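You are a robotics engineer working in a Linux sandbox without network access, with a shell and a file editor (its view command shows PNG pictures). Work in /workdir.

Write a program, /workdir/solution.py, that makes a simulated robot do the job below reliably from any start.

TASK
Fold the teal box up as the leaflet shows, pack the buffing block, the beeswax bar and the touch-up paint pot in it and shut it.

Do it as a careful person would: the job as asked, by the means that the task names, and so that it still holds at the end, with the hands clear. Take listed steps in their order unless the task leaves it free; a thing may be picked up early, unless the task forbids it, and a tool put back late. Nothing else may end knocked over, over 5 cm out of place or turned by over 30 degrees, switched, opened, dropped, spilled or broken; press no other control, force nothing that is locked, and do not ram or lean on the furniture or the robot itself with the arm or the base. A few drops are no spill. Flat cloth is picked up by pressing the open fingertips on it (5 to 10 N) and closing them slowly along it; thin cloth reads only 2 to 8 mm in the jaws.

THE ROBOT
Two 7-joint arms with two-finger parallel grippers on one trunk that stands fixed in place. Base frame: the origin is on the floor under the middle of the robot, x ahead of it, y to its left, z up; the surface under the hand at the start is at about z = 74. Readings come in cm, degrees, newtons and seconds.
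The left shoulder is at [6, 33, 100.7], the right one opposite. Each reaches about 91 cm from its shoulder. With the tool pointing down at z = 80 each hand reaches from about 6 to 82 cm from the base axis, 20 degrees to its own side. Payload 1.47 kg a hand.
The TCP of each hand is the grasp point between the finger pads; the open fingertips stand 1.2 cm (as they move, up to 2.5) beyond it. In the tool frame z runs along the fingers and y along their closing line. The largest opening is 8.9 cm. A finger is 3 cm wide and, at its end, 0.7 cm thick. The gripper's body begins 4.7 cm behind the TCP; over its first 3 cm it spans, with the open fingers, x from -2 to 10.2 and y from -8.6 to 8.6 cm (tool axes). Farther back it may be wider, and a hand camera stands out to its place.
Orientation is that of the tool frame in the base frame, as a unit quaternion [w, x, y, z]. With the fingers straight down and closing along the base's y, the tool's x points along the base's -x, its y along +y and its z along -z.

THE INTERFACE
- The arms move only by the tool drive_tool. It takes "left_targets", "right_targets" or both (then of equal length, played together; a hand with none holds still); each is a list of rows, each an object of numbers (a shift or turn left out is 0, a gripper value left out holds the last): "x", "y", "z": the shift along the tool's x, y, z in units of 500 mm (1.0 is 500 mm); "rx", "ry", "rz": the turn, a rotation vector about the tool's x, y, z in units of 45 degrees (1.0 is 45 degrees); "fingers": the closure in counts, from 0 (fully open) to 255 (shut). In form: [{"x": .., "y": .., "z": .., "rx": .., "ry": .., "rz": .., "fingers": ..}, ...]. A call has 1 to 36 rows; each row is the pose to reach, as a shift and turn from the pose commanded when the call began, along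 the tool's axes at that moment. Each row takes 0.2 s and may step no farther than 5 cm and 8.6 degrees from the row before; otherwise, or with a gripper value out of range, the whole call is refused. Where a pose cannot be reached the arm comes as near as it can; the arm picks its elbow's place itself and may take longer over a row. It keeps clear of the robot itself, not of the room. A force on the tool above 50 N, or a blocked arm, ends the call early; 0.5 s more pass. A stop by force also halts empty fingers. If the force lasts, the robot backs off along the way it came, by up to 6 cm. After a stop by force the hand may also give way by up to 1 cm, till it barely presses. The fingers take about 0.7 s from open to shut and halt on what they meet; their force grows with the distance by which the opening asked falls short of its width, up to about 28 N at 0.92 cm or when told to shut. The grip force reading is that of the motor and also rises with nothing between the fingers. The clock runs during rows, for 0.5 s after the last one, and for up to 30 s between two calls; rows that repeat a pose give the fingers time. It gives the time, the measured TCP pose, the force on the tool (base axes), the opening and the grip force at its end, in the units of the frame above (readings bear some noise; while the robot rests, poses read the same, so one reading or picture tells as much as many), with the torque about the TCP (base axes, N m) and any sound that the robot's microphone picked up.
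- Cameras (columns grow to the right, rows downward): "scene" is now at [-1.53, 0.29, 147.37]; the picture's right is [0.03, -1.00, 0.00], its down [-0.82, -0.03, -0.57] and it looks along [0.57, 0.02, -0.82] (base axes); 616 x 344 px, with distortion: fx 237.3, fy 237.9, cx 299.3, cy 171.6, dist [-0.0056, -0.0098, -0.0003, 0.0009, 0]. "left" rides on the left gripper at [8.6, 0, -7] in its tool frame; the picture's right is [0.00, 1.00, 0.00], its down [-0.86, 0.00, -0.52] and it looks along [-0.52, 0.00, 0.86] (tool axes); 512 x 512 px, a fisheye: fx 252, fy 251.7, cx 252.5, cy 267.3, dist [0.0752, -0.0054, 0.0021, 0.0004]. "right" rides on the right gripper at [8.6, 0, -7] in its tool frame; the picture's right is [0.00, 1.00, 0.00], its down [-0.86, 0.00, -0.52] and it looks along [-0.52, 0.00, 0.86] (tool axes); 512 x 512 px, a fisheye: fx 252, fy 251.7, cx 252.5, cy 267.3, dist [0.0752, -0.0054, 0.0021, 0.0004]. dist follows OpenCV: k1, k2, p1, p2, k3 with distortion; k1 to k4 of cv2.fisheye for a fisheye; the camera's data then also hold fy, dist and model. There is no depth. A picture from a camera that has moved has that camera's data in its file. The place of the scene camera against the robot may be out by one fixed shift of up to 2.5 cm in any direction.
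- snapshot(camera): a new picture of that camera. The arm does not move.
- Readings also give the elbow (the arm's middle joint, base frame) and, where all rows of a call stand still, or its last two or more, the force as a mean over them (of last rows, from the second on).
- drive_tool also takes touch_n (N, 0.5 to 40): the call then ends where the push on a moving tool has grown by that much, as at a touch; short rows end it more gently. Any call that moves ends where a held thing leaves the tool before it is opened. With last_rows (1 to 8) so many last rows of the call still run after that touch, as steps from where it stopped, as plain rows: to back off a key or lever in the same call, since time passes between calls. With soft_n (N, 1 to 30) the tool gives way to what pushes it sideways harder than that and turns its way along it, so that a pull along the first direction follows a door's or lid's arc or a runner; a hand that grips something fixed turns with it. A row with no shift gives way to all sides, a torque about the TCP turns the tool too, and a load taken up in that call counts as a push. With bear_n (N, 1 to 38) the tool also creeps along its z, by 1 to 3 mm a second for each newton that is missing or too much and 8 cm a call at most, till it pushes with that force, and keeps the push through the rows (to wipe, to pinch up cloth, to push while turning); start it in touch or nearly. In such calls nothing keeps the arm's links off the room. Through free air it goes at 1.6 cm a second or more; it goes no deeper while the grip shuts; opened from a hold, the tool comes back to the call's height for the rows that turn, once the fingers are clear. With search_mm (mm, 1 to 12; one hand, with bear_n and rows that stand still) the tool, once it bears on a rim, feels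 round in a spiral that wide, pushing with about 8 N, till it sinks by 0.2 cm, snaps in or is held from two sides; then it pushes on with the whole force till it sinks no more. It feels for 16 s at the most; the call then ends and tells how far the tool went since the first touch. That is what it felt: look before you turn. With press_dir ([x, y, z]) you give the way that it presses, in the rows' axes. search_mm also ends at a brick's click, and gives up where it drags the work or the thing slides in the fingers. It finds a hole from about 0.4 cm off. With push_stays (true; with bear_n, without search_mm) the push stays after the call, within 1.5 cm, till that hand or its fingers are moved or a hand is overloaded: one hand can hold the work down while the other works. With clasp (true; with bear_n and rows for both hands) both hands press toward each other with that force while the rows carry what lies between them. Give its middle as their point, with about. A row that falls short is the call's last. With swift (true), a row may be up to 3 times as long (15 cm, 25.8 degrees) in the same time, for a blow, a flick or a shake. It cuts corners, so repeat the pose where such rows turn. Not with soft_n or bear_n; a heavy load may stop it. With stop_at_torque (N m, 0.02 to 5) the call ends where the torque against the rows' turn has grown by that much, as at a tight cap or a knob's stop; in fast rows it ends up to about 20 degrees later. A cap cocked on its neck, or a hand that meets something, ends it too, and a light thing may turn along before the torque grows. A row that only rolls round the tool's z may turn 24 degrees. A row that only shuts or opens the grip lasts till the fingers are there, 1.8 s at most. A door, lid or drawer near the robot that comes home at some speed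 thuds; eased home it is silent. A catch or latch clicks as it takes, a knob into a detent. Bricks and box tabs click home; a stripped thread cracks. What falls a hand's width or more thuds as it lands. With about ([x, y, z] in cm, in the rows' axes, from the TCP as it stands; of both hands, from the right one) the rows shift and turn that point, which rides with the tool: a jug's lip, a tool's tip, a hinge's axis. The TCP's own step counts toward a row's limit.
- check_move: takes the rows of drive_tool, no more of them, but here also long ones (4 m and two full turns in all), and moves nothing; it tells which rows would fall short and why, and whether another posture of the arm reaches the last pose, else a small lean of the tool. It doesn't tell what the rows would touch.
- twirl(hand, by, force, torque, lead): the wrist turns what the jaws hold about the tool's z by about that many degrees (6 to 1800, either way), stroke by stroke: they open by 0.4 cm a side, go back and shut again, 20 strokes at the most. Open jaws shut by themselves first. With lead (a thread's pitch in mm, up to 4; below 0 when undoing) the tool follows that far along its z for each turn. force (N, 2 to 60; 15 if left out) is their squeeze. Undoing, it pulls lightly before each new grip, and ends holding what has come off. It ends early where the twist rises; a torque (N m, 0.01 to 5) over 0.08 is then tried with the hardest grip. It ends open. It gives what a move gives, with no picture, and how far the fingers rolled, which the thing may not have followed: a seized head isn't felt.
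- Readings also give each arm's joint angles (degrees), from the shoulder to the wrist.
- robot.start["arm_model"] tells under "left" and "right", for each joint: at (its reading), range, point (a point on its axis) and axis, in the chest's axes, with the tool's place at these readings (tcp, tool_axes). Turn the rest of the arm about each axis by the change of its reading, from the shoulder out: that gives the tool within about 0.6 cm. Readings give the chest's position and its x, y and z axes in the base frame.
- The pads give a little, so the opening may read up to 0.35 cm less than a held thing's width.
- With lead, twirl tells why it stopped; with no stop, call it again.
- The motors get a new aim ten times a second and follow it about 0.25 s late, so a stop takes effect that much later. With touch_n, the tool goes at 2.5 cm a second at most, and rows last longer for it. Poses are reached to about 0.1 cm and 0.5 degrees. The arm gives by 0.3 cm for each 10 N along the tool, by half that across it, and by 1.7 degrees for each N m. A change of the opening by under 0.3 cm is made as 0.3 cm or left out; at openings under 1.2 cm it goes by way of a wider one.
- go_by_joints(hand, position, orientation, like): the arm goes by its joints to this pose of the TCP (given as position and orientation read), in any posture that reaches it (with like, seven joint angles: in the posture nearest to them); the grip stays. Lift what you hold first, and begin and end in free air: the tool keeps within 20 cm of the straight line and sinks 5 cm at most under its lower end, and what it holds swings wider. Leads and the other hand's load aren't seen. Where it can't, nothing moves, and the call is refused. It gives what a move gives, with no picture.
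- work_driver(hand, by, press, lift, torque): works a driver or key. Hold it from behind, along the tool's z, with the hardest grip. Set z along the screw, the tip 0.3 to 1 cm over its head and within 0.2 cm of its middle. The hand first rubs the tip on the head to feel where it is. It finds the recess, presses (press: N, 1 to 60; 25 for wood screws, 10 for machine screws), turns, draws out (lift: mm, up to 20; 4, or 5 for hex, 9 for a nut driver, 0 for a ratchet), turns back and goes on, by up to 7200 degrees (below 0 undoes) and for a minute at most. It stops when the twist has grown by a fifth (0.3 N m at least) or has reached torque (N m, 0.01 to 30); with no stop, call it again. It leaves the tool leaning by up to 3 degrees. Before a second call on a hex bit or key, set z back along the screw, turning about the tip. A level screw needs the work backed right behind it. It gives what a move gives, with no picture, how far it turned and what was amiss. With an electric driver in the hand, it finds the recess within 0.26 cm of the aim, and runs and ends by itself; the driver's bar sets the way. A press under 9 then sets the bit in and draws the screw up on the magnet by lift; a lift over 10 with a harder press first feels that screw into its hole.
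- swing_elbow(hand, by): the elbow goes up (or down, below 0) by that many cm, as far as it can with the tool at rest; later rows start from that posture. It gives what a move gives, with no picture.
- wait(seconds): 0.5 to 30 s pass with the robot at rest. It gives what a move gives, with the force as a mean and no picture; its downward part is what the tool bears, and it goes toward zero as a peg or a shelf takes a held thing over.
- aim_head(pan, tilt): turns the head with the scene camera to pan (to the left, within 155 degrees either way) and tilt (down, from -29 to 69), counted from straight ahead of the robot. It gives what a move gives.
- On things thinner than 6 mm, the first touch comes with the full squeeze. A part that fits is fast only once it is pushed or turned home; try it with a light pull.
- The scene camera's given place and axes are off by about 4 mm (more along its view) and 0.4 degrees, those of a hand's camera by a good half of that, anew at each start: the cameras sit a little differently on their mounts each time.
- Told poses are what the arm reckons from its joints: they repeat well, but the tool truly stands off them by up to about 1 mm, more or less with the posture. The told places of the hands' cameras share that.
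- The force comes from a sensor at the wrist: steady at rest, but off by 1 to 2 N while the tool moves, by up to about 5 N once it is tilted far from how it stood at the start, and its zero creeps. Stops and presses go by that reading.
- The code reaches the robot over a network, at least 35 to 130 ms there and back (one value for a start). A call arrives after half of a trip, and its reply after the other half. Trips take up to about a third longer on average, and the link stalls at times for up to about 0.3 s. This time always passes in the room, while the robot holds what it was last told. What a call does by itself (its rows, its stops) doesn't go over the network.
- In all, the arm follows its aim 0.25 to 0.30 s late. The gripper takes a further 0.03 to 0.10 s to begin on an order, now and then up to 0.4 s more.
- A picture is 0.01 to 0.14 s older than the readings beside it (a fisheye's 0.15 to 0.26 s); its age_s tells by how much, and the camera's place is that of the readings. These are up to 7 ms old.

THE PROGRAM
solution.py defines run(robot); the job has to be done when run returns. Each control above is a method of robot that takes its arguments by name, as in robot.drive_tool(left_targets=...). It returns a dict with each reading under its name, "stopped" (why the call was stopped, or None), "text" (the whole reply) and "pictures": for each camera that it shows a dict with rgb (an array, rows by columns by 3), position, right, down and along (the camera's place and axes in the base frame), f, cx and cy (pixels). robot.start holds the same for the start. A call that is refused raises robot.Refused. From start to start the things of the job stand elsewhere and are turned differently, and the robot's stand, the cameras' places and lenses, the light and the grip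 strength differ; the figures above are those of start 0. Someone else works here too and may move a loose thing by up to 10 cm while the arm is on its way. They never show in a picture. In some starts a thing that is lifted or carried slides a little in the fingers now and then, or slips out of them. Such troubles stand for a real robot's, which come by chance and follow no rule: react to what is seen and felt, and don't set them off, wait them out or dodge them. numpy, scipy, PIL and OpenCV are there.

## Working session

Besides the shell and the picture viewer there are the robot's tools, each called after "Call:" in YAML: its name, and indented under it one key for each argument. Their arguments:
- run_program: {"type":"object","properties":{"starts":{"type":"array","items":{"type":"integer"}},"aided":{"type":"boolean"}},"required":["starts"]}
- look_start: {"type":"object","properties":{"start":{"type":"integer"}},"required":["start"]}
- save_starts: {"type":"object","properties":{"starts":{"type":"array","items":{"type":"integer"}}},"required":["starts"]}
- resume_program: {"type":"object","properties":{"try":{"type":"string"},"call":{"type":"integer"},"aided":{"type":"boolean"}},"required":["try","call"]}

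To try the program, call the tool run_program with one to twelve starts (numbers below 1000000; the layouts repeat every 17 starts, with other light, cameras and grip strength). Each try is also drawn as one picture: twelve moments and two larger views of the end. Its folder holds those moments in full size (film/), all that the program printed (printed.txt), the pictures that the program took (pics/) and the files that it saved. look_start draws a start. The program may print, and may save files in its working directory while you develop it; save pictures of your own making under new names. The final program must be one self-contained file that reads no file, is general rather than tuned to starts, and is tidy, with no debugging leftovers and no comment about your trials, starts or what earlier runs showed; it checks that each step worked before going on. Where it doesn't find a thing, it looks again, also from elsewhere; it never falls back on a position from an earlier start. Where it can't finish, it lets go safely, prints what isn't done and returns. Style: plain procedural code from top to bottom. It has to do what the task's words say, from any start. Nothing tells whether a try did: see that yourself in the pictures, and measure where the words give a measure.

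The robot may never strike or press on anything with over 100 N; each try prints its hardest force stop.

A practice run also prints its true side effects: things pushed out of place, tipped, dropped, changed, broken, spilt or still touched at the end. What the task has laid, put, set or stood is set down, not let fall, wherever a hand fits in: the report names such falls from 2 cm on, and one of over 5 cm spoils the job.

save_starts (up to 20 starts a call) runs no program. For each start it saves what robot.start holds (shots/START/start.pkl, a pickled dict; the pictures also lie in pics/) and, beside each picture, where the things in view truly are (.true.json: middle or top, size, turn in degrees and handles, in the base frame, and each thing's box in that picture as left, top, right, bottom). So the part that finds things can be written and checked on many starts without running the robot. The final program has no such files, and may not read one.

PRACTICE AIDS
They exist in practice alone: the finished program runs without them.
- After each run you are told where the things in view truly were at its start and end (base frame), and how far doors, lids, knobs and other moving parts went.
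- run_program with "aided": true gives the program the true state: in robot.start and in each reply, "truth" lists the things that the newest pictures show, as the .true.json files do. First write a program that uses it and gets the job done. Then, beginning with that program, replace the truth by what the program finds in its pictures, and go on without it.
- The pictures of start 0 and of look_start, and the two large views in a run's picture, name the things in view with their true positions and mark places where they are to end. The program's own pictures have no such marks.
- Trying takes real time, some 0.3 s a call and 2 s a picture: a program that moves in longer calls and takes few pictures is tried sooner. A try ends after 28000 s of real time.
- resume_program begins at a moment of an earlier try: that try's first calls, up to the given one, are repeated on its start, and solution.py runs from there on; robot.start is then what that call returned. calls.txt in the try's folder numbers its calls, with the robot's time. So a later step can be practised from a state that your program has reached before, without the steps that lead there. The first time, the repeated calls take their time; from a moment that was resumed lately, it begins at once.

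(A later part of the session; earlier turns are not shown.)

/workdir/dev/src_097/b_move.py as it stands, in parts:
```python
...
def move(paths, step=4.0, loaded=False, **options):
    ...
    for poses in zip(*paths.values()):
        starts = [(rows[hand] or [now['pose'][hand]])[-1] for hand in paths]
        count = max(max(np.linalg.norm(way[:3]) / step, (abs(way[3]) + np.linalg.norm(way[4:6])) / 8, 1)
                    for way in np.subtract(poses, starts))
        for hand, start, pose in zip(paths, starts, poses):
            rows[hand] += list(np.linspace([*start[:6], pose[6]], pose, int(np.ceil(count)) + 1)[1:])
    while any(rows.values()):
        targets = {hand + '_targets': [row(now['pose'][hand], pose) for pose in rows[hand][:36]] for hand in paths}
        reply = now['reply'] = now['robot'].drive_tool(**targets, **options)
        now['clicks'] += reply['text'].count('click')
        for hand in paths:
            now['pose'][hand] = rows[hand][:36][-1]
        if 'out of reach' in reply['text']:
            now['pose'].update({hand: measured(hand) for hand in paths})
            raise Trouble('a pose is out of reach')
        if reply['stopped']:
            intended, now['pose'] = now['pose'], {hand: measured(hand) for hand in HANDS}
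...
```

View /workdir/pics/a.png

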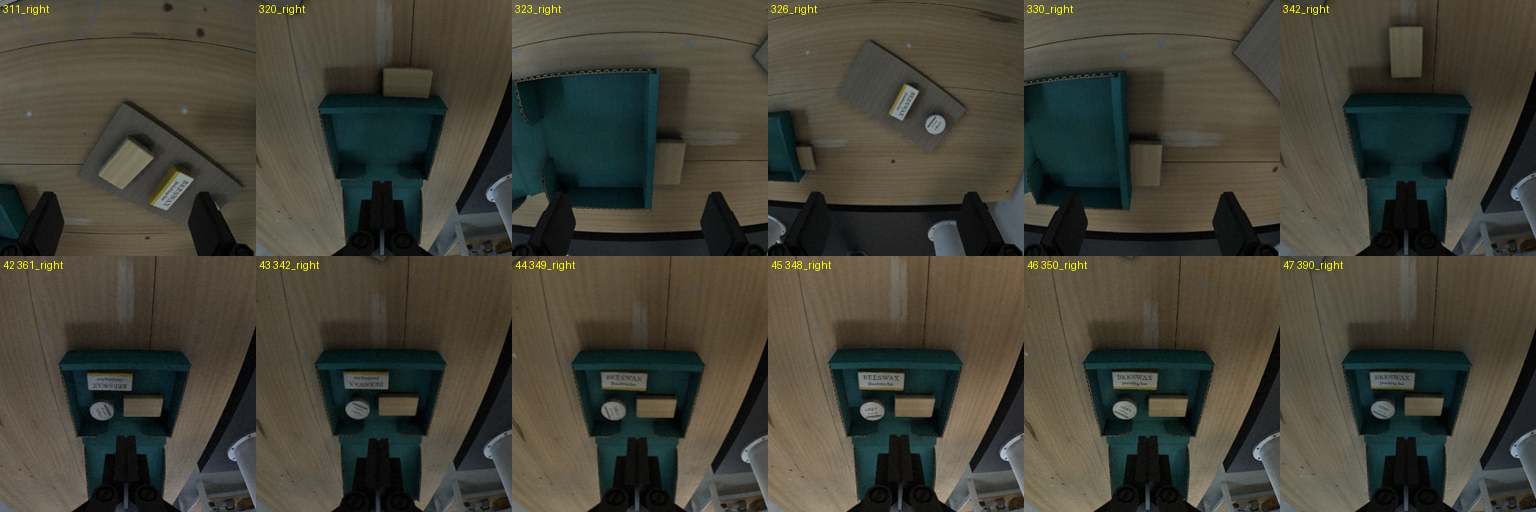

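Call:
run_program:
  starts: [48,49,50,51,52,53,54,55,56,57,58]

```text
start 48: the program ran to its end; ended at 777 s after 360 calls; force stops 1, the hardest at 50 N; side effects: none; picture: runs/098_start48/film.png
truly, at the start (base frame, cm): teal box middle [62.3, 22.2, 74.1], turned -28.0 degrees; buffing block middle [42.4, -21.8, 75.9], turned -15.0 degrees; teal box inside top [62.4, 22.3, 74.3], turned -28.0 degrees; beeswax bar middle [43.8, -13.9, 75.9], turned -4.0 degrees; touch-up paint pot middle [45.1, -6.0, 76.1], turned -10.0 degrees; small goods board middle [43.8, -13.9, 74.4], turned -10.0 degrees; teal box left front ear middle [47.9, 18.5, 74.1], turned to -0.0 degrees (shut 90.0, open 0.0); teal box left side middle [52.6, 27.3, 74.1], turned to 0.0 degrees (shut 90.0, open 0.0); teal box inner wall middle [55.2, 8.7, 74.1], turned to 0.0 degrees (shut 90.0, open 0.0); teal box front wall middle [57.7, 13.5, 74.1], turned to -0.0 degrees (shut 90.0, open 0.0); teal box wall top middle [56.5, 11.1, 74.1], turned to -0.0 degrees (shut 90.0, open 0.0); teal box left back ear middle [57.2, 36.0, 74.1], turned to 0.0 degrees (shut 90.0, open 0.0); teal box right front ear middle [67.4, 8.1, 74.1], turned to -0.0 degrees (shut 90.0, open 0.0); teal box back wall middle [66.9, 30.8, 74.1], turned to -0.0 degrees (shut 90.0, open 0.0)
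truly, at the end (base frame, cm): teal box wall top middle [40.3, 14.4, 79.0], turned to 83.1 degrees (shut 90.0, open 0.0); teal box lid middle [40.3, 22.2, 78.8], turned to 93.3 degrees (shut 90.0, open 0.0); teal box lid flap middle [40.3, 15.3, 76.8], turned to 86.4 degrees (shut 90.0, open 0.0); teal box inner wall middle [40.3, 14.8, 76.7], turned to 96.0 degrees (shut 90.0, open 0.0); teal box front wall middle [40.3, 14.1, 76.6], turned to 89.4 degrees (shut 90.0, open 0.0); teal box left lid wing middle [32.2, 22.0, 77.0], turned to 93.5 degrees (shut 90.0, open 0.0); teal box left side middle [31.6, 21.5, 76.6], turned to 90.5 degrees (shut 90.0, open 0.0); teal box right side middle [48.9, 21.6, 76.6], turned to 91.2 degrees (shut 90.0, open 0.0); teal box back wall middle [40.3, 29.1, 76.6], turned to 87.5 degrees (shut 90.0, open 0.0); small goods board middle [43.8, -13.9, 74.4], turned -10.0 degrees
truly, parts that move: teal box left front ear turns from 90 (shut) to 0 (open) degrees: -0 at the start, -48 to 167.5 on the way, 89.6 at the end; teal box left side turns from 90 (shut) to 0 (open) degrees: 0 at the start, -0.1 to 151.5 on the way, 90.5 at the end; teal box inner wall turns from 90 (shut) to 0 (open) degrees: 0 at the start, -1.2 to 109.3 on the way, 96 at the end; teal box front wall turns from 90 (shut) to 0 (open) degrees: -0 at the start, -0 to 90.6 on the way, 89.4 at the end; teal box wall top turns from 90 (shut) to 0 (open) degrees: -0 at the start, -0.6 to 98.7 on the way, 83.1 at the end; teal box left back ear turns from 90 (shut) to 0 (open) degrees: 0 at the start, -47.9 to 172 on the way, 89.5 at the end; teal box right front ear turns from 90 (shut) to 0 (open) degrees: -0 at the start, -49.5 to 170 on the way, 89.6 at the end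; teal box back wall turns from 90 (shut) to 0 (open) degrees: -0 at the start, -0.1 to 90.6 on the way, 87.5 at the end
folding the left side: a hand met something
The box is folded, packed and shut.

start 49: the program ran to its end; ended at 758 s after 341 calls; force stops 0; side effects: none; picture: runs/098_start49/film.png
truly, at the start (base frame, cm): teal box middle [43.1, 10.7, 74.1], turned -49.0 degrees; buffing block middle [35.0, -23.9, 75.9], turned -56.0 degrees; teal box inside top [43.2, 10.9, 74.3], turned -49.0 degrees; beeswax bar middle [41.2, -18.8, 75.9], turned -45.0 degrees; touch-up paint pot middle [47.3, -13.7, 76.1], turned -51.0 degrees; small goods board middle [41.2, -18.8, 74.4], turned -51.0 degrees; teal box front wall middle [35.7, 4.3, 74.1], turned to -0.0 degrees (shut 90.0, open 0.0); teal box wall top middle [33.6, 2.5, 74.1], turned to -0.0 degrees (shut 90.0, open 0.0); teal box inner wall middle [31.6, 0.7, 74.1], turned to 0.0 degrees (shut 90.0, open 0.0); teal box right front ear middle [42.8, -4.2, 74.1], turned to -0.0 degrees (shut 90.0, open 0.0); teal box left front ear middle [28.3, 12.5, 74.1], turned to -0.0 degrees (shut 90.0, open 0.0); teal box left side middle [35.8, 19.1, 74.1], turned to 0.0 degrees (shut 90.0, open 0.0); teal box right side middle [50.4, 2.4, 74.1], turned to 0.0 degrees (shut 90.0, open 0.0); teal box back wall middle [50.5, 17.2, 74.1], turned to -0.0 degrees (shut 90.0, open 0.0); teal box left back ear middle [43.2, 25.5, 74.1], turned to 0.0 degrees (shut 90.0, open 0.0); teal box right back ear middle [57.7, 8.8, 74.1], turned to 0.0 degrees (shut 90.0, open 0.0)
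truly, at the end (base frame, cm): teal box wall top middle [39.7, 8.6, 79.0], turned to 86.3 degrees (shut 90.0, open 0.0); teal box lid middle [39.7, 16.4, 78.8], turned to 93.5 degrees (shut 90.0, open 0.0); teal box lid flap middle [39.7, 9.4, 76.8], turned to 86.2 degrees (shut 90.0, open 0.0); teal box inner wall middle [39.7, 9.0, 76.6], turned to 92.8 degrees (shut 90.0, open 0.0); teal box front wall middle [39.7, 8.3, 76.6], turned to 89.4 degrees (shut 90.0, open 0.0); teal box right side middle [48.3, 15.7, 76.6], turned to 91.3 degrees (shut 90.0, open 0.0); teal box left side middle [31.1, 15.6, 76.6], turned to 90.4 degrees (shut 90.0, open 0.0); teal box back wall middle [39.7, 23.2, 76.6], turned to 87.5 degrees (shut 90.0, open 0.0); small goods board middle [41.2, -18.8, 74.4], turned -51.0 degrees
truly, parts that move: teal box front wall turns from 90 (shut) to 0 (open) degrees: -0 at the start, -0 to 90.5 on the way, 89.4 at the end; teal box wall top turns from 90 (shut) to 0 (open) degrees: -0 at the start, -0 to 98.7 on the way, 86.3 at the end; teal box inner wall turns from 90 (shut) to 0 (open) degrees: 0 at the start, -1.6 to 109.2 on the way, 92.8 at the end; teal box right front ear turns from 90 (shut) to 0 (open) degrees: -0 at the start, -51 to 171.4 on the way, 89.6 at the end; teal box left front ear turns from 90 (shut) to 0 (open) degrees: -0 at the start, -46 to 168.4 on the way, 89.6 at the end; teal box left side turns from 90 (shut) to 0 (open) degrees: 0 at the start, -0.1 to 150.9 on the way, 90.4 at the end; teal box right side turns from 90 (shut) to 0 (open) degrees: 0 at the start, 0 to 152.3 on the way, 91.3 at the end; teal box back wall turns from 90 (shut) to 0 (open) degrees: -0 at the start, -0.2 to 90.6 on the way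, 87.5 at the end
The box is folded, packed and shut.

start 50: the program ran to its end; ended at 738 s after 332 calls; force stops 0; side effects: none; picture: runs/098_start50/film.png
truly, at the start (base frame, cm): teal box middle [52.5, 18.8, 74.1], turned -101.0 degrees; buffing block middle [67.0, -27.2, 75.9], turned 18.0 degrees; teal box inside top [52.7, 18.7, 74.3], turned -101.0 degrees; beeswax bar middle [63.9, -19.8, 75.9], turned 29.0 degrees; touch-up paint pot middle [60.8, -12.4, 76.1], turned 23.0 degrees; teal box front wall middle [42.9, 20.6, 74.1], turned to -0.0 degrees (shut 90.0, open 0.0); teal box wall top middle [40.2, 21.2, 74.1], turned to -0.0 degrees (shut 90.0, open 0.0); teal box inner wall middle [37.6, 21.7, 74.1], turned to 0.0 degrees (shut 90.0, open 0.0); teal box right front ear middle [40.6, 9.8, 74.1], turned to -0.0 degrees (shut 90.0, open 0.0); teal box right side middle [50.4, 7.9, 74.1], turned to 0.0 degrees (shut 90.0, open 0.0); teal box left front ear middle [44.8, 31.5, 74.1], turned to -0.0 degrees (shut 90.0, open 0.0); teal box left side middle [54.7, 29.6, 74.1], turned to 0.0 degrees (shut 90.0, open 0.0); teal box back wall middle [62.2, 16.9, 74.1], turned to -0.0 degrees (shut 90.0, open 0.0); teal box right back ear middle [60.0, 6.1, 74.1], turned to 0.0 degrees (shut 90.0, open 0.0); teal box left back ear middle [64.2, 27.7, 74.1], turned to 0.0 degrees (shut 90.0, open 0.0); small goods board middle [63.9, -19.8, 74.4], turned 23.0 degrees
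truly, at the end (base frame, cm): teal box wall top middle [39.9, 8.8, 79.0], turned to 85.2 degrees (shut 90.0, open 0.0); teal box lid middle [39.9, 16.6, 78.9], turned to 93.0 degrees (shut 90.0, open 0.0); teal box lid flap middle [39.9, 9.7, 76.9], turned to 86.7 degrees (shut 90.0, open 0.0); teal box inner wall middle [39.9, 9.2, 76.6], turned to 93.9 degrees (shut 90.0, open 0.0); teal box front wall middle [39.9, 8.5, 76.6], turned to 89.4 degrees (shut 90.0, open 0.0); teal box left lid wing middle [31.8, 16.4, 77.1], turned to 93.4 degrees (shut 90.0, open 0.0); teal box right side middle [48.6, 15.9, 76.6], turned to 89.9 degrees (shut 90.0, open 0.0); teal box left side middle [31.3, 16.0, 76.6], turned to 91.1 degrees (shut 90.0, open 0.0); teal box back wall middle [40.0, 23.5, 76.6], turned to 87.5 degrees (shut 90.0, open 0.0); small goods board middle [63.9, -19.8, 74.4], turned 23.0 degrees
truly, parts that move: teal box front wall turns from 90 (shut) to 0 (open) degrees: -0 at the start, -0 to 90.6 on the way, 89.4 at the end; teal box wall top turns from 90 (shut) to 0 (open) degrees: -0 at the start, -1.6 to 98.5 on the way, 85.2 at the end; teal box inner wall turns from 90 (shut) to 0 (open) degrees: 0 at the start, -2.3 to 108 on the way, 93.9 at the end; teal box right front ear turns from 90 (shut) to 0 (open) degrees: -0 at the start, -39.8 to 167.7 on the way, 89.6 at the end; teal box right side turns from 90 (shut) to 0 (open) degrees: 0 at the start, 0 to 149.3 on the way, 89.9 at the end; teal box left front ear turns from 90 (shut) to 0 (open) degrees: -0 at the start, -49.5 to 170.6 on the way, 89.6 at the end; teal box left side turns from 90 (shut) to 0 (open) degrees: 0 at the start, -0.1 to 151.9 on the way, 91.1 at the end; teal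 box back wall turns from 90 (shut) to 0 (open) degrees: -0 at the start, -0.2 to 90.6 on the way, 87.5 at the end
The box is folded, packed and shut.

start 51: the program ran to its end; ended at 741 s after 346 calls; force stops 0; side effects: none; picture: runs/098_start51/film.png
truly, at the start (base frame, cm): teal box middle [48.9, 15.1, 74.1], turned -60.0 degrees; buffing block middle [52.1, -26.0, 75.9], turned 29.0 degrees; teal box inside top [49.1, 15.2, 74.3], turned -60.0 degrees; beeswax bar middle [47.6, -19.4, 75.9], turned 40.0 degrees; touch-up paint pot middle [43.1, -12.7, 76.1], turned 34.0 degrees; small goods board middle [47.6, -19.4, 74.4], turned 34.0 degrees; teal box left side middle [43.3, 24.6, 74.1], turned to 0.0 degrees (shut 90.0, open 0.0); teal box left front ear middle [34.7, 19.6, 74.1], turned to -0.0 degrees (shut 90.0, open 0.0); teal box front wall middle [40.4, 10.1, 74.1], turned to -0.0 degrees (shut 90.0, open 0.0); teal box right front ear middle [45.9, 0.5, 74.1], turned to -0.0 degrees (shut 90.0, open 0.0); teal box wall top middle [38.1, 8.8, 74.1], turned to -0.0 degrees (shut 90.0, open 0.0); teal box inner wall middle [35.7, 7.4, 74.1], turned to 0.0 degrees (shut 90.0, open 0.0); teal box left back ear middle [51.8, 29.6, 74.1], turned to 0.0 degrees (shut 90.0, open 0.0); teal box back wall middle [57.4, 20.0, 74.1], turned to -0.0 degrees (shut 90.0, open 0.0); teal box right side middle [54.5, 5.5, 74.1], turned to 0.0 degrees (shut 90.0, open 0.0); teal box right back ear middle [62.9, 10.5, 74.1], turned to 0.0 degrees (shut 90.0, open 0.0)
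truly, at the end (base frame, cm): teal box wall top middle [39.9, 8.6, 79.0], turned to 85.2 degrees (shut 90.0, open 0.0); teal box lid middle [40.0, 16.4, 78.8], turned to 93.5 degrees (shut 90.0, open 0.0); teal box lid flap middle [39.9, 9.4, 76.8], turned to 86.2 degrees (shut 90.0, open 0.0); teal box inner wall middle [39.9, 9.0, 76.6], turned to 94.0 degrees (shut 90.0, open 0.0); teal box front wall middle [39.9, 8.3, 76.6], turned to 89.4 degrees (shut 90.0, open 0.0); teal box right side middle [48.7, 15.6, 76.6], turned to 90.4 degrees (shut 90.0, open 0.0); teal box left side middle [31.4, 15.9, 76.6], turned to 89.9 degrees (shut 90.0, open 0.0); teal box back wall middle [40.2, 23.2, 76.6], turned to 87.5 degrees (shut 90.0, open 0.0); small goods board middle [47.6, -19.4, 74.4], turned 34.0 degrees
truly, parts that move: teal box left side turns from 90 (shut) to 0 (open) degrees: 0 at the start, -0.1 to 149.5 on the way, 89.9 at the end; teal box left front ear turns from 90 (shut) to 0 (open) degrees: -0 at the start, -40.4 to 168.9 on the way, 89.6 at the end; teal box front wall turns from 90 (shut) to 0 (open) degrees: -0 at the start, -0.1 to 90.5 on the way, 89.4 at the end; teal box right front ear turns from 90 (shut) to 0 (open) degrees: -0 at the start, -45 to 170.1 on the way, 89.6 at the end; teal box wall top turns from 90 (shut) to 0 (open) degrees: -0 at the start, -0 to 98.5 on the way, 85.2 at the end; teal box inner wall turns from 90 (shut) to 0 (open) degrees: 0 at the start, -1.5 to 109.3 on the way, 94 at the end; teal box left back ear turns from 90 (shut) to 0 (open) degrees: 0 at the start, -40.4 to 172 on the way, 89.6 at the end; teal box back wall turns from 90 (shut) to 0 (open) degrees: -0 at the start, -0.2 to 90.6 on the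 way, 87.5 at the end
The box is folded, packed and shut.

start 52: the program ran to its end; ended at 760 s after 353 calls; force stops 0; side effects: none; picture: runs/098_start52/film.png
truly, at the start (base frame, cm): teal box middle [53.4, 17.2, 74.1], turned -27.0 degrees; buffing block middle [58.2, -13.3, 75.9], turned 140.0 degrees; teal box inside top [53.5, 17.3, 74.3], turned -27.0 degrees; beeswax bar middle [53.6, -19.9, 75.9], turned 151.0 degrees; touch-up paint pot middle [49.0, -26.4, 76.1], turned 145.0 degrees; small goods board middle [53.6, -19.9, 74.4], turned 145.0 degrees; teal box front wall middle [48.9, 8.5, 74.1], turned to -0.0 degrees (shut 90.0, open 0.0); teal box wall top middle [47.6, 6.0, 74.1], turned to -0.0 degrees (shut 90.0, open 0.0); teal box left front ear middle [39.0, 13.4, 74.1], turned to -0.0 degrees (shut 90.0, open 0.0); teal box inner wall middle [46.4, 3.6, 74.1], turned to 0.0 degrees (shut 90.0, open 0.0); teal box left side middle [43.6, 22.3, 74.1], turned to 0.0 degrees (shut 90.0, open 0.0); teal box right front ear middle [58.6, 3.2, 74.1], turned to -0.0 degrees (shut 90.0, open 0.0); teal box right side middle [63.2, 12.1, 74.1], turned to 0.0 degrees (shut 90.0, open 0.0); teal box back wall middle [58.0, 25.9, 74.1], turned to -0.0 degrees (shut 90.0, open 0.0); teal box left back ear middle [48.1, 30.9, 74.1], turned to 0.0 degrees (shut 90.0, open 0.0); teal box right back ear middle [67.7, 20.8, 74.1], turned to 0.0 degrees (shut 90.0, open 0.0)
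truly, at the end (base frame, cm): teal box wall top middle [39.8, 8.5, 79.0], turned to 86.3 degrees (shut 90.0, open 0.0); teal box lid middle [39.8, 16.3, 78.8], turned to 93.5 degrees (shut 90.0, open 0.0); teal box lid flap middle [39.8, 9.3, 76.8], turned to 86.2 degrees (shut 90.0, open 0.0); teal box inner wall middle [39.8, 8.9, 76.6], turned to 92.8 degrees (shut 90.0, open 0.0); teal box front wall middle [39.8, 8.2, 76.6], turned to 89.4 degrees (shut 90.0, open 0.0); teal box left lid wing middle [31.7, 16.0, 77.0], turned to 94.1 degrees (shut 90.0, open 0.0); teal box right side middle [48.4, 15.6, 76.6], turned to 90.4 degrees (shut 90.0, open 0.0); teal box left side middle [31.2, 15.6, 76.6], turned to 91.1 degrees (shut 90.0, open 0.0); teal box back wall middle [39.8, 23.1, 76.6], turned to 87.5 degrees (shut 90.0, open 0.0); small goods board middle [53.6, -19.9, 74.4], turned 145.0 degrees
truly, parts that move: teal box front wall turns from 90 (shut) to 0 (open) degrees: -0 at the start, -0 to 90.5 on the way, 89.4 at the end; teal box wall top turns from 90 (shut) to 0 (open) degrees: -0 at the start, -0 to 98.8 on the way, 86.3 at the end; teal box left front ear turns from 90 (shut) to 0 (open) degrees: -0 at the start, -49.1 to 170.2 on the way, 89.6 at the end; teal box inner wall turns from 90 (shut) to 0 (open) degrees: 0 at the start, 0 to 108.8 on the way, 92.8 at the end; teal box left side turns from 90 (shut) to 0 (open) degrees: 0 at the start, -0.1 to 151.8 on the way, 91.1 at the end; teal box right front ear turns from 90 (shut) to 0 (open) degrees: -0 at the start, -44.5 to 169.7 on the way, 89.6 at the end; teal box right side turns from 90 (shut) to 0 (open) degrees: 0 at the start, -0.1 to 150.5 on the way, 90.4 at the end; teal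 box back wall turns from 90 (shut) to 0 (open) degrees: -0 at the start, -0.2 to 90.6 on the way, 87.5 at the end
packing the beeswax bar: it is not between the fingers
The box is folded, packed and shut.

start 53: the program ran to its end; ended at 828 s after 383 calls; force stops 0; side effects: none; picture: runs/098_start53/film.png
truly, at the start (base frame, cm): teal box middle [46.1, 13.7, 74.1], turned 19.0 degrees; buffing block middle [50.9, -14.7, 75.9], turned -95.0 degrees; teal box inside top [46.1, 13.8, 74.3], turned 19.0 degrees; beeswax bar middle [58.9, -14.8, 75.9], turned -84.0 degrees; touch-up paint pot middle [66.9, -14.8, 76.1], turned -90.0 degrees; small goods board middle [58.9, -14.8, 74.4], turned -90.0 degrees; teal box front wall middle [49.3, 4.4, 74.1], turned to -0.0 degrees (shut 90.0, open 0.0); teal box left side middle [35.6, 10.1, 74.1], turned to 0.0 degrees (shut 90.0, open 0.0); teal box back wall middle [43.0, 23.0, 74.1], turned to -0.0 degrees (shut 90.0, open 0.0); teal box wall top middle [50.2, 1.8, 74.1], turned to -0.0 degrees (shut 90.0, open 0.0); teal box left front ear middle [38.9, 0.7, 74.1], turned to -0.0 degrees (shut 90.0, open 0.0); teal box right side middle [56.6, 17.2, 74.1], turned to 0.0 degrees (shut 90.0, open 0.0); teal box left back ear middle [32.5, 19.4, 74.1], turned to 0.0 degrees (shut 90.0, open 0.0); teal box inner wall middle [51.0, -0.8, 74.1], turned to 0.0 degrees (shut 90.0, open 0.0); teal box right front ear middle [59.8, 7.8, 74.1], turned to -0.0 degrees (shut 90.0, open 0.0); teal box right back ear middle [53.5, 26.5, 74.1], turned to 0.0 degrees (shut 90.0, open 0.0)
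truly, at the end (base frame, cm): teal box wall top middle [40.0, 8.7, 79.0], turned to 83.6 degrees (shut 90.0, open 0.0); teal box lid middle [40.2, 16.5, 78.8], turned to 93.4 degrees (shut 90.0, open 0.0); teal box lid flap middle [40.1, 9.5, 76.8], turned to 86.3 degrees (shut 90.0, open 0.0); teal box inner wall middle [40.1, 9.1, 76.7], turned to 95.5 degrees (shut 90.0, open 0.0); teal box front wall middle [40.0, 8.4, 76.6], turned to 89.4 degrees (shut 90.0, open 0.0); teal box left lid wing middle [32.1, 16.4, 77.0], turned to 93.1 degrees (shut 90.0, open 0.0); teal box right side middle [48.8, 15.7, 76.6], turned to 89.9 degrees (shut 90.0, open 0.0); teal box left side middle [31.5, 16.0, 76.6], turned to 89.8 degrees (shut 90.0, open 0.0); teal box back wall middle [40.3, 23.3, 76.6], turned to 87.5 degrees (shut 90.0, open 0.0); small goods board middle [58.9, -14.8, 74.4], turned -90.0 degrees
truly, parts that move: teal box front wall turns from 90 (shut) to 0 (open) degrees: -0 at the start, -0.1 to 90.5 on the way, 89.4 at the end; teal box left side turns from 90 (shut) to 0 (open) degrees: 0 at the start, -0.1 to 149.6 on the way, 89.8 at the end; teal box back wall turns from 90 (shut) to 0 (open) degrees: -0 at the start, -0.1 to 90.6 on the way, 87.5 at the end; teal box wall top turns from 90 (shut) to 0 (open) degrees: -0 at the start, -0 to 98.4 on the way, 83.6 at the end; teal box left front ear turns from 90 (shut) to 0 (open) degrees: -0 at the start, -40.7 to 170.8 on the way, 89.6 at the end; teal box right side turns from 90 (shut) to 0 (open) degrees: 0 at the start, -0.1 to 149.8 on the way, 89.9 at the end; teal box left back ear turns from 90 (shut) to 0 (open) degrees: 0 at the start, -40.7 to 172 on the way, 89.4 at the end; teal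 box inner wall turns from 90 (shut) to 0 (open) degrees: 0 at the start, -1.6 to 109.4 on the way, 95.5 at the end
packing the beeswax bar: it slipped out of the fingers
The box is folded, packed and shut.

start 54: the program ran to its end; ended at 715 s after 338 calls; force stops 0; side effects: none; picture: runs/098_start54/film.png
truly, at the start (base frame, cm): teal box middle [53.0, 18.4, 74.1], turned -86.0 degrees; buffing block middle [67.5, -8.1, 75.9], turned 83.0 degrees; teal box inside top [53.1, 18.4, 74.3], turned -86.0 degrees; beeswax bar middle [59.6, -7.8, 75.9], turned 94.0 degrees; touch-up paint pot middle [51.6, -7.5, 76.1], turned 88.0 degrees; small goods board middle [59.6, -7.8, 74.4], turned 88.0 degrees; teal box left front ear middle [42.3, 28.8, 74.1], turned to -0.0 degrees (shut 90.0, open 0.0); teal box right front ear middle [43.7, 6.7, 74.1], turned to -0.0 degrees (shut 90.0, open 0.0); teal box wall top middle [40.4, 17.6, 74.1], turned to -0.0 degrees (shut 90.0, open 0.0); teal box inner wall middle [37.7, 17.4, 74.1], turned to 0.0 degrees (shut 90.0, open 0.0); teal box front wall middle [43.2, 17.8, 74.1], turned to -0.0 degrees (shut 90.0, open 0.0); teal box right side middle [53.7, 7.3, 74.1], turned to 0.0 degrees (shut 90.0, open 0.0); teal box left side middle [52.2, 29.4, 74.1], turned to 0.0 degrees (shut 90.0, open 0.0); teal box right back ear middle [63.4, 8.0, 74.1], turned to 0.0 degrees (shut 90.0, open 0.0); teal box left back ear middle [62.0, 30.0, 74.1], turned to 0.0 degrees (shut 90.0, open 0.0); teal box back wall middle [62.8, 19.0, 74.1], turned to -0.0 degrees (shut 90.0, open 0.0)
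truly, at the end (base frame, cm): teal box wall top middle [39.9, 12.0, 79.0], turned to 83.9 degrees (shut 90.0, open 0.0); teal box lid middle [39.9, 19.8, 78.8], turned to 93.5 degrees (shut 90.0, open 0.0); teal box lid flap middle [39.9, 12.8, 76.7], turned to 86.2 degrees (shut 90.0, open 0.0); teal box inner wall middle [39.9, 12.3, 76.7], turned to 95.2 degrees (shut 90.0, open 0.0); teal box front wall middle [39.9, 11.6, 76.6], turned to 89.4 degrees (shut 90.0, open 0.0); teal box left lid wing middle [31.9, 19.6, 77.0], turned to 93.6 degrees (shut 90.0, open 0.0); teal box right side middle [48.6, 19.0, 76.6], turned to 90.2 degrees (shut 90.0, open 0.0); teal box left side middle [31.3, 19.2, 76.6], turned to 90.5 degrees (shut 90.0, open 0.0); teal box back wall middle [40.0, 26.6, 76.6], turned to 87.5 degrees (shut 90.0, open 0.0); small goods board middle [59.6, -7.8, 74.4], turned 88.0 degrees
truly, parts that move: teal box left front ear turns from 90 (shut) to 0 (open) degrees: -0 at the start, -46.3 to 168.6 on the way, 89.6 at the end; teal box right front ear turns from 90 (shut) to 0 (open) degrees: -0 at the start, -42.6 to 170.6 on the way, 89.6 at the end; teal box wall top turns from 90 (shut) to 0 (open) degrees: -0 at the start, -0 to 98.4 on the way, 83.9 at the end; teal box inner wall turns from 90 (shut) to 0 (open) degrees: 0 at the start, 0 to 109.7 on the way, 95.2 at the end; teal box front wall turns from 90 (shut) to 0 (open) degrees: -0 at the start, -0 to 90.6 on the way, 89.4 at the end; teal box right side turns from 90 (shut) to 0 (open) degrees: 0 at the start, -0.1 to 150 on the way, 90.2 at the end; teal box left side turns from 90 (shut) to 0 (open) degrees: 0 at the start, -0.1 to 151 on the way, 90.5 at the end; teal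 box right back ear turns from 90 (shut) to 0 (open) degrees: 0 at the start, -42.6 to 172 on the way, 89.4 at the end
The box is folded, packed and shut.

start 55: the program ran to its end; ended at 669 s after 318 calls; force stops 0; side effects: none; picture: runs/098_start55/film.png
truly, at the start (base frame, cm): teal box middle [40.2, 15.8, 74.1], turned -82.0 degrees; buffing block middle [58.2, -22.8, 75.9], turned 28.0 degrees; teal box inside top [40.3, 15.8, 74.3], turned -82.0 degrees; beeswax bar middle [53.9, -16.1, 75.9], turned 39.0 degrees; touch-up paint pot middle [49.6, -9.3, 76.1], turned 33.0 degrees; teal box back wall middle [49.9, 17.1, 74.1], turned to -0.0 degrees (shut 90.0, open 0.0); teal box right side middle [41.7, 4.8, 74.1], turned to 0.0 degrees (shut 90.0, open 0.0); teal box right back ear middle [51.4, 6.2, 74.1], turned to 0.0 degrees (shut 90.0, open 0.0); teal box left side middle [38.6, 26.7, 74.1], turned to 0.0 degrees (shut 90.0, open 0.0); teal box front wall middle [30.4, 14.4, 74.1], turned to -0.0 degrees (shut 90.0, open 0.0); teal box left back ear middle [48.3, 28.1, 74.1], turned to 0.0 degrees (shut 90.0, open 0.0); teal box lid middle [59.1, 18.4, 74.1], turned to 0.0 degrees (shut 90.0, open 0.0); teal box wall top middle [27.7, 14.0, 74.1], turned to -0.0 degrees (shut 90.0, open 0.0); teal box right front ear middle [31.8, 3.4, 74.1], turned to -0.0 degrees (shut 90.0, open 0.0); teal box left front ear middle [28.7, 25.3, 74.1], turned to -0.0 degrees (shut 90.0, open 0.0); teal box right lid wing middle [60.8, 8.6, 74.1], turned to 0.0 degrees (shut 90.0, open 0.0)
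truly, at the end (base frame, cm): teal box wall top middle [40.0, 10.5, 79.0], turned to 85.3 degrees (shut 90.0, open 0.0); teal box lid middle [39.9, 18.3, 78.8], turned to 93.7 degrees (shut 90.0, open 0.0); teal box lid flap middle [40.0, 11.3, 76.7], turned to 86.0 degrees (shut 90.0, open 0.0); teal box inner wall middle [40.0, 10.8, 76.6], turned to 93.8 degrees (shut 90.0, open 0.0); teal box front wall middle [40.0, 10.1, 76.6], turned to 89.4 degrees (shut 90.0, open 0.0); teal box left side middle [31.3, 17.5, 76.6], turned to 90.5 degrees (shut 90.0, open 0.0); teal box right side middle [48.6, 17.6, 76.6], turned to 90.2 degrees (shut 90.0, open 0.0); teal box back wall middle [39.9, 25.1, 76.6], turned to 87.5 degrees (shut 90.0, open 0.0); small goods board middle [53.9, -16.0, 74.4], turned 33.0 degrees
truly, parts that move: teal box back wall turns from 90 (shut) to 0 (open) degrees: -0 at the start, -0.2 to 90.6 on the way, 87.5 at the end; teal box right side turns from 90 (shut) to 0 (open) degrees: 0 at the start, 0 to 150.3 on the way, 90.2 at the end; teal box right back ear turns from 90 (shut) to 0 (open) degrees: 0 at the start, -43.4 to 172 on the way, 89.4 at the end; teal box left side turns from 90 (shut) to 0 (open) degrees: 0 at the start, 0 to 150.8 on the way, 90.5 at the end; teal box front wall turns from 90 (shut) to 0 (open) degrees: -0 at the start, -0 to 90.5 on the way, 89.4 at the end; teal box left back ear turns from 90 (shut) to 0 (open) degrees: 0 at the start, -45.6 to 172 on the way, 89.5 at the end; teal box lid turns from 90 (shut) to 0 (open) degrees: 0 at the start, -24.3 to 93.7 on the way, 93.7 at the end; teal box wall top turns from 90 (shut) to 0 (open) degrees: -0 at the start, -0 to 98.6 on the way, 85.3 at the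 end
The box is folded, packed and shut.

start 56: the program ran to its end; ended at 673 s after 324 calls; force stops 0; side effects: none; picture: runs/098_start56/film.png
truly, at the start (base frame, cm): teal box middle [51.9, 8.8, 74.1], turned -82.0 degrees; buffing block middle [55.2, -26.8, 75.9], turned -26.0 degrees; teal box inside top [52.0, 8.9, 74.3], turned -82.0 degrees; beeswax bar middle [58.0, -19.4, 75.9], turned -15.0 degrees; touch-up paint pot middle [60.8, -11.9, 76.1], turned -21.0 degrees; small goods board middle [58.0, -19.4, 74.4], turned -21.0 degrees; teal box wall top middle [39.4, 7.1, 74.1], turned to -0.0 degrees (shut 90.0, open 0.0); teal box inner wall middle [36.7, 6.7, 74.1], turned to 0.0 degrees (shut 90.0, open 0.0); teal box front wall middle [42.1, 7.5, 74.1], turned to -0.0 degrees (shut 90.0, open 0.0); teal box left front ear middle [40.4, 18.4, 74.1], turned to -0.0 degrees (shut 90.0, open 0.0); teal box right front ear middle [43.5, -3.5, 74.1], turned to -0.0 degrees (shut 90.0, open 0.0); teal box left side middle [50.3, 19.8, 74.1], turned to 0.0 degrees (shut 90.0, open 0.0); teal box right side middle [53.4, -2.1, 74.1], turned to 0.0 degrees (shut 90.0, open 0.0); teal box back wall middle [61.6, 10.2, 74.1], turned to -0.0 degrees (shut 90.0, open 0.0); teal box left back ear middle [60.0, 21.1, 74.1], turned to 0.0 degrees (shut 90.0, open 0.0); teal box right back ear middle [63.1, -0.8, 74.1], turned to 0.0 degrees (shut 90.0, open 0.0)
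truly, at the end (base frame, cm): teal box wall top middle [40.7, 8.7, 79.0], turned to 83.6 degrees (shut 90.0, open 0.0); teal box lid middle [40.7, 16.5, 78.9], turned to 93.2 degrees (shut 90.0, open 0.0); teal box lid flap middle [40.7, 9.5, 76.8], turned to 86.5 degrees (shut 90.0, open 0.0); teal box inner wall middle [40.7, 9.1, 76.7], turned to 95.4 degrees (shut 90.0, open 0.0); teal box front wall middle [40.7, 8.4, 76.6], turned to 89.4 degrees (shut 90.0, open 0.0); teal box left lid wing middle [32.6, 16.2, 77.0], turned to 93.5 degrees (shut 90.0, open 0.0); teal box left side middle [32.0, 15.8, 76.6], turned to 90.3 degrees (shut 90.0, open 0.0); teal box right side middle [49.3, 15.8, 76.6], turned to 90.9 degrees (shut 90.0, open 0.0); teal box back wall middle [40.7, 23.3, 76.6], turned to 87.4 degrees (shut 90.0, open 0.0); small goods board middle [58.0, -19.4, 74.4], turned -21.0 degrees
truly, parts that move: teal box wall top turns from 90 (shut) to 0 (open) degrees: -0 at the start, -0.1 to 98.5 on the way, 83.6 at the end; teal box inner wall turns from 90 (shut) to 0 (open) degrees: 0 at the start, -0.3 to 100.1 on the way, 95.4 at the end; teal box front wall turns from 90 (shut) to 0 (open) degrees: -0 at the start, -0 to 90.6 on the way, 89.4 at the end; teal box left front ear turns from 90 (shut) to 0 (open) degrees: -0 at the start, -44.2 to 171.3 on the way, 89.6 at the end; teal box right front ear turns from 90 (shut) to 0 (open) degrees: -0 at the start, -49.8 to 167.6 on the way, 89.6 at the end; teal box left side turns from 90 (shut) to 0 (open) degrees: 0 at the start, 0 to 150.4 on the way, 90.3 at the end; teal box right side turns from 90 (shut) to 0 (open) degrees: 0 at the start, 0 to 152 on the way, 90.9 at the end; teal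 box back wall turns from 90 (shut) to 0 (open) degrees: -0 at the start, -0.6 to 90.6 on the way, 87.4 at the end
The box is folded, packed and shut.

start 57: the program ran to its end; ended at 676 s after 317 calls; force stops 0; side effects: none; picture: runs/098_start57/film.png
truly, at the start (base frame, cm): teal box middle [46.0, 11.5, 74.1], turned -83.0 degrees; buffing block middle [47.4, -20.7, 75.9], turned 70.0 degrees; teal box inside top [46.1, 11.6, 74.3], turned -83.0 degrees; beeswax bar middle [39.6, -18.7, 75.9], turned 81.0 degrees; touch-up paint pot middle [31.9, -16.7, 76.1], turned 75.0 degrees; teal box front wall middle [36.2, 10.3, 74.1], turned to -0.0 degrees (shut 90.0, open 0.0); teal box right side middle [47.3, 0.6, 74.1], turned to 0.0 degrees (shut 90.0, open 0.0); teal box back wall middle [55.7, 12.8, 74.1], turned to -0.0 degrees (shut 90.0, open 0.0); teal box wall top middle [33.5, 10.0, 74.1], turned to -0.0 degrees (shut 90.0, open 0.0); teal box left side middle [44.6, 22.5, 74.1], turned to 0.0 degrees (shut 90.0, open 0.0); teal box right front ear middle [37.4, -0.7, 74.1], turned to -0.0 degrees (shut 90.0, open 0.0); teal box inner wall middle [30.8, 9.6, 74.1], turned to 0.0 degrees (shut 90.0, open 0.0); teal box left front ear middle [34.7, 21.3, 74.1], turned to -0.0 degrees (shut 90.0, open 0.0); teal box right back ear middle [57.0, 1.8, 74.1], turned to 0.0 degrees (shut 90.0, open 0.0); teal box left back ear middle [54.3, 23.7, 74.1], turned to 0.0 degrees (shut 90.0, open 0.0); small goods board middle [39.6, -18.7, 74.4], turned 75.0 degrees
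truly, at the end (base frame, cm): teal box middle [39.8, 15.5, 74.1], turned 0.0 degrees; teal box wall top middle [39.7, 8.4, 79.0], turned to 84.4 degrees (shut 90.0, open 0.0); teal box lid middle [39.8, 16.2, 78.9], turned to 93.1 degrees (shut 90.0, open 0.0); teal box lid flap middle [39.7, 9.3, 76.8], turned to 86.6 degrees (shut 90.0, open 0.0); teal box inner wall middle [39.7, 8.8, 76.7], turned to 94.7 degrees (shut 90.0, open 0.0); teal box front wall middle [39.7, 8.1, 76.6], turned to 89.4 degrees (shut 90.0, open 0.0); teal box left lid wing middle [31.7, 16.0, 77.1], turned to 93.5 degrees (shut 90.0, open 0.0); teal box right side middle [48.4, 15.5, 76.6], turned to 91.0 degrees (shut 90.0, open 0.0); teal box left side middle [31.1, 15.6, 76.6], turned to 90.2 degrees (shut 90.0, open 0.0); teal box back wall middle [39.8, 23.1, 76.6], turned to 87.4 degrees (shut 90.0, open 0.0); small goods board middle [39.6, -18.7, 74.4], turned 75.0 degrees
truly, parts that move: teal box front wall turns from 90 (shut) to 0 (open) degrees: -0 at the start, -0 to 90.6 on the way, 89.4 at the end; teal box right side turns from 90 (shut) to 0 (open) degrees: 0 at the start, 0 to 151.6 on the way, 91 at the end; teal box back wall turns from 90 (shut) to 0 (open) degrees: -0 at the start, -0.2 to 90.6 on the way, 87.4 at the end; teal box wall top turns from 90 (shut) to 0 (open) degrees: -0 at the start, -0 to 98.4 on the way, 84.4 at the end; teal box left side turns from 90 (shut) to 0 (open) degrees: 0 at the start, 0 to 150.5 on the way, 90.2 at the end; teal box right front ear turns from 90 (shut) to 0 (open) degrees: -0 at the start, -48.5 to 170.6 on the way, 89.6 at the end; teal box inner wall turns from 90 (shut) to 0 (open) degrees: 0 at the start, 0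 to 98.8 on the way, 94.7 at the end; teal box left front ear turns from 90 (shut) to 0 (open) degrees: -0 at the start, -44.3 to 169.9 on the way, 89.6 at the end
The box is folded, packed and shut.

start 58: the program ran to its end; ended at 803 s after 349 calls; force stops 0; side effects: none; picture: runs/098_start58/film.png
truly, at the start (base frame, cm): teal box middle [46.7, 4.6, 74.1], turned 87.0 degrees; buffing block middle [31.2, -17.7, 75.9], turned -140.0 degrees; teal box inside top [46.5, 4.6, 74.3], turned 87.0 degrees; beeswax bar middle [36.8, -23.4, 75.9], turned -129.0 degrees; touch-up paint pot middle [42.4, -29.1, 76.1], turned -135.0 degrees; teal box left front ear middle [56.0, -7.0, 74.1], turned to -0.0 degrees (shut 90.0, open 0.0); teal box front wall middle [56.5, 4.0, 74.1], turned to -0.0 degrees (shut 90.0, open 0.0); teal box right side middle [47.3, 15.7, 74.1], turned to 0.0 degrees (shut 90.0, open 0.0); teal box right front ear middle [57.3, 15.0, 74.1], turned to -0.0 degrees (shut 90.0, open 0.0); teal box wall top middle [59.2, 3.9, 74.1], turned to -0.0 degrees (shut 90.0, open 0.0); small goods board middle [36.8, -23.4, 74.4], turned -135.0 degrees; teal box inner wall middle [61.9, 3.7, 74.1], turned to 0.0 degrees (shut 90.0, open 0.0); teal box back wall middle [36.8, 5.2, 74.1], turned to -0.0 degrees (shut 90.0, open 0.0); teal box right back ear middle [37.6, 16.2, 74.1], turned to 0.0 degrees (shut 90.0, open 0.0); teal box left side middle [46.0, -6.4, 74.1], turned to 0.0 degrees (shut 90.0, open 0.0); teal box left back ear middle [36.2, -5.8, 74.1], turned to 0.0 degrees (shut 90.0, open 0.0)
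truly, at the end (base frame, cm): teal box middle [39.8, 15.3, 74.1], turned 0.0 degrees; teal box wall top middle [39.8, 8.2, 79.0], turned to 85.3 degrees (shut 90.0, open 0.0); teal box lid middle [39.9, 16.1, 78.9], turned to 93.1 degrees (shut 90.0, open 0.0); teal box lid flap middle [39.8, 9.1, 76.9], turned to 86.6 degrees (shut 90.0, open 0.0); teal box inner wall middle [39.8, 8.6, 76.6], turned to 93.8 degrees (shut 90.0, open 0.0); teal box front wall middle [39.8, 7.9, 76.6], turned to 89.4 degrees (shut 90.0, open 0.0); teal box left lid wing middle [31.8, 15.8, 77.1], turned to 93.7 degrees (shut 90.0, open 0.0); teal box right side middle [48.5, 15.3, 76.6], turned to 89.9 degrees (shut 90.0, open 0.0); teal box left side middle [31.2, 15.4, 76.6], turned to 90.5 degrees (shut 90.0, open 0.0); teal box back wall middle [39.9, 22.9, 76.6], turned to 87.5 degrees (shut 90.0, open 0.0); small goods board middle [36.8, -23.4, 74.4], turned -135.0 degrees
truly, parts that move: teal box left front ear turns from 90 (shut) to 0 (open) degrees: -0 at the start, -45.7 to 166.8 on the way, 89.6 at the end; teal box front wall turns from 90 (shut) to 0 (open) degrees: -0 at the start, -0 to 90.5 on the way, 89.4 at the end; teal box right side turns from 90 (shut) to 0 (open) degrees: 0 at the start, -0.1 to 149.8 on the way, 89.9 at the end; teal box right front ear turns from 90 (shut) to 0 (open) degrees: -0 at the start, -41.7 to 169.7 on the way, 89.6 at the end; teal box wall top turns from 90 (shut) to 0 (open) degrees: -0 at the start, -0 to 98.3 on the way, 85.3 at the end; teal box inner wall turns from 90 (shut) to 0 (open) degrees: 0 at the start, 0 to 109.5 on the way, 93.8 at the end; teal box back wall turns from 90 (shut) to 0 (open) degrees: -0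 at the start, -0.3 to 90.6 on the way, 87.5 at the end; teal box right back ear turns from 90 (shut) to 0 (open) degrees: 0 at the start, -41.6 to 172 on the way, 89.4 at the end
The box is folded, packed and shut.
```

```bash
cd /workdir && python3 - <<'EOF'
from PIL import Image, ImageDraw
import glob
ims=[]
for s in range(48,59):
    fs=sorted(glob.glob(f'runs/098_start{s}/pics/*_right.png'))
    ims.append((f'{s} '+fs[-2][-13:-4],Image.open(fs[-2])))
ims.append(('',Image.new('RGB',(512,512))))
for s,sl in ((52,slice(-9,-3)),(53,slice(-11,-5))):
    fs=sorted(glob.glob(f'runs/098_start{s}/pics/*_right.png'))
    for f in fs[sl]: ims.append((f'{s} '+f[-13:-4],Image.open(f)))
W=Image.new('RGB',(6*220,4*220))
for k,(n,im) in enumerate(ims):
    im=im.crop((76,40,436,400)).resize((220,220)); ImageDraw.Draw(im).text((3,3),n,fill='yellow'); W.paste(im,(k%6*220,k//6*220))
W.save('pics/a.png')
EOF
ls runs/098_start48/pics | grep right.png | tr '\n' ' '; sed -n 55,95p runs/098_start48/calls.txt | tr '\n' ';' | sed 's/drive_tool/d/g'
```

```text
000_right.png 010_right.png 016_right.png 022_right.png 029_right.png 043_right.png 053_right.png 064_right.png 075_right.png 089_right.png 112_right.png 133_right.png 154_right.png 173_right.png 189_right.png 223_right.png 227_right.png 241_right.png 261_right.png 283_right.png 295_right.png 317_right.png 331_right.png 334_right.png 347_right.png 350_right.png 362_right.png 365_right.png 378_right.png 403_right.png 55 119.1 s d;56 124.8 s d;57 125.8 s wait;58 125.9 s snapshot;59 126.0 s snapshot;60 130.2 s d;61 131.6 s d;62 132.9 s d;63 133.8 s d;64 134.7 s d;65 135.5 s d;66 138.7 s d;67 140.4 s d;68 142.0 s d;69 143.0 s wait;70 143.1 s snapshot;71 143.2 s snapshot;72 145.6 s d;73 147.1 s d;74 148.3 s d;75 149.1 s d;76 149.9 s d;77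 150.8 s d;78 153.2 s d;79 155.6 s d;80 159.2 s d;81 161.2 s d;82 163.0 s d;83 167.5 s d;84 198.0 s wait;85 200.9 s d;86 202.7 s d;87 204.9 s d;88 206.0 s wait;89 206.1 s snapshot;90 206.2 s snapshot;91 208.4 s d;92 209.8 s d;93 210.9 s d;94 211.7 s d;95 212.5 s d;
```

View /workdir/pics/a.png

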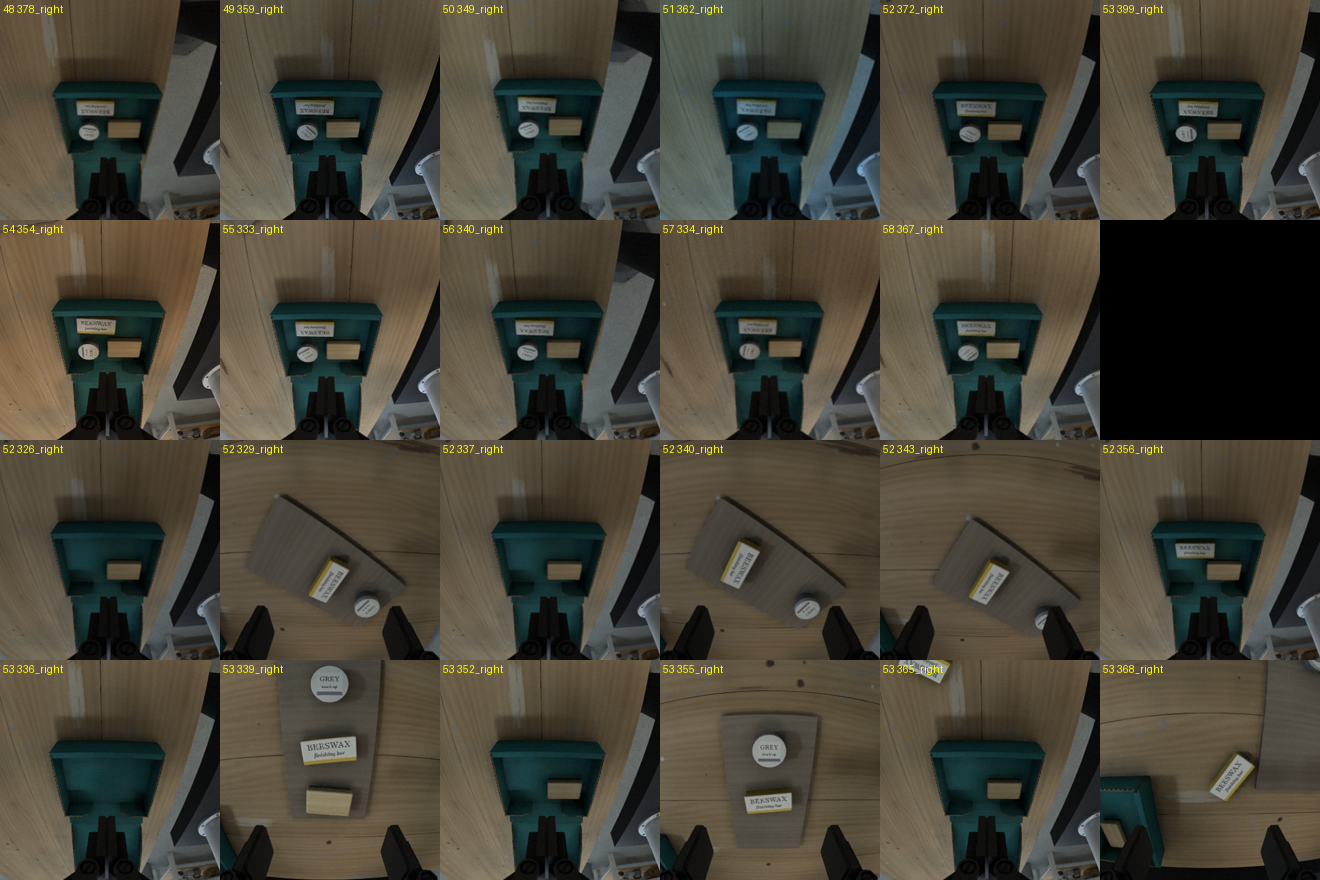

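```bash
cd /workdir && cat dev/mk2.py | head -40; python3 dev/mk2.py 0:2 "+crease('left side',158,30,90)"
```

```text
#!/usr/bin/env python3
# usage: mk2.py [run@call] stage... ('+stage' = verbose; file.py = extra code)
import sys,glob,base64,os
os.chdir('/workdir'); a=sys.argv[1:]; state,call='',0
if '@' in a[0]:
    r,c=a.pop(0).split('@'); call=int(c); d=glob.glob(f'runs/{r}' if '_' in r else f'runs/{r}*')[0]
    import pickle
    raw=open(f'{d}/state{c}.pkl','rb').read() if os.path.exists(f'{d}/state{c}.pkl') else pickle.dumps(pickle.load(open(f'{d}/v{call:03d}.pkl','rb'))[2])
    state=base64.b64encode(raw).decode(); print(d,call)
ex=''.join(open(f).read() for f in a if f.endswith('.py')); a=[x for x in a if not x.endswith('.py')]
ALL=['survey()','lay_blank_straight()',"crease('left side',158,30,90)","crease('right side',158,30,90)","fold_ears('left')","fold_ears('right')",'raise_front()','lock_front()',"move_box([35,free_place(WORK_YAW)[1],WORK_YAW]);crease('left wing',185,10,103)","crease('right wing',185,10,103)","move_box([max(40,now['edge']+11),free_place(WORK_YAW)[1],0])","crease('flap',115,0.5,55)",'raise_back()','pack_goods()','shut_box()']
import re
a=[y for x in a for m in [re.fullmatch(r'(\+?)(\d*):(\d*)',x)] for y in ([m[1]+s for s in ALL[int(m[2] or 0):int(m[3] or 99)]] if m else [x])]
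src='\n'.join(open(f).read().rstrip('\n')+'\n\n' for f in sorted(glob.glob('src/*.py')))
open('solution.py','w').write(src+ex+f'\nSTATE={state!r}\nCALL={call}\nSTAGES={a!r}\n'+open('dev/wrap.py').read())
compile(open('solution.py').read(),'s','exec')
```

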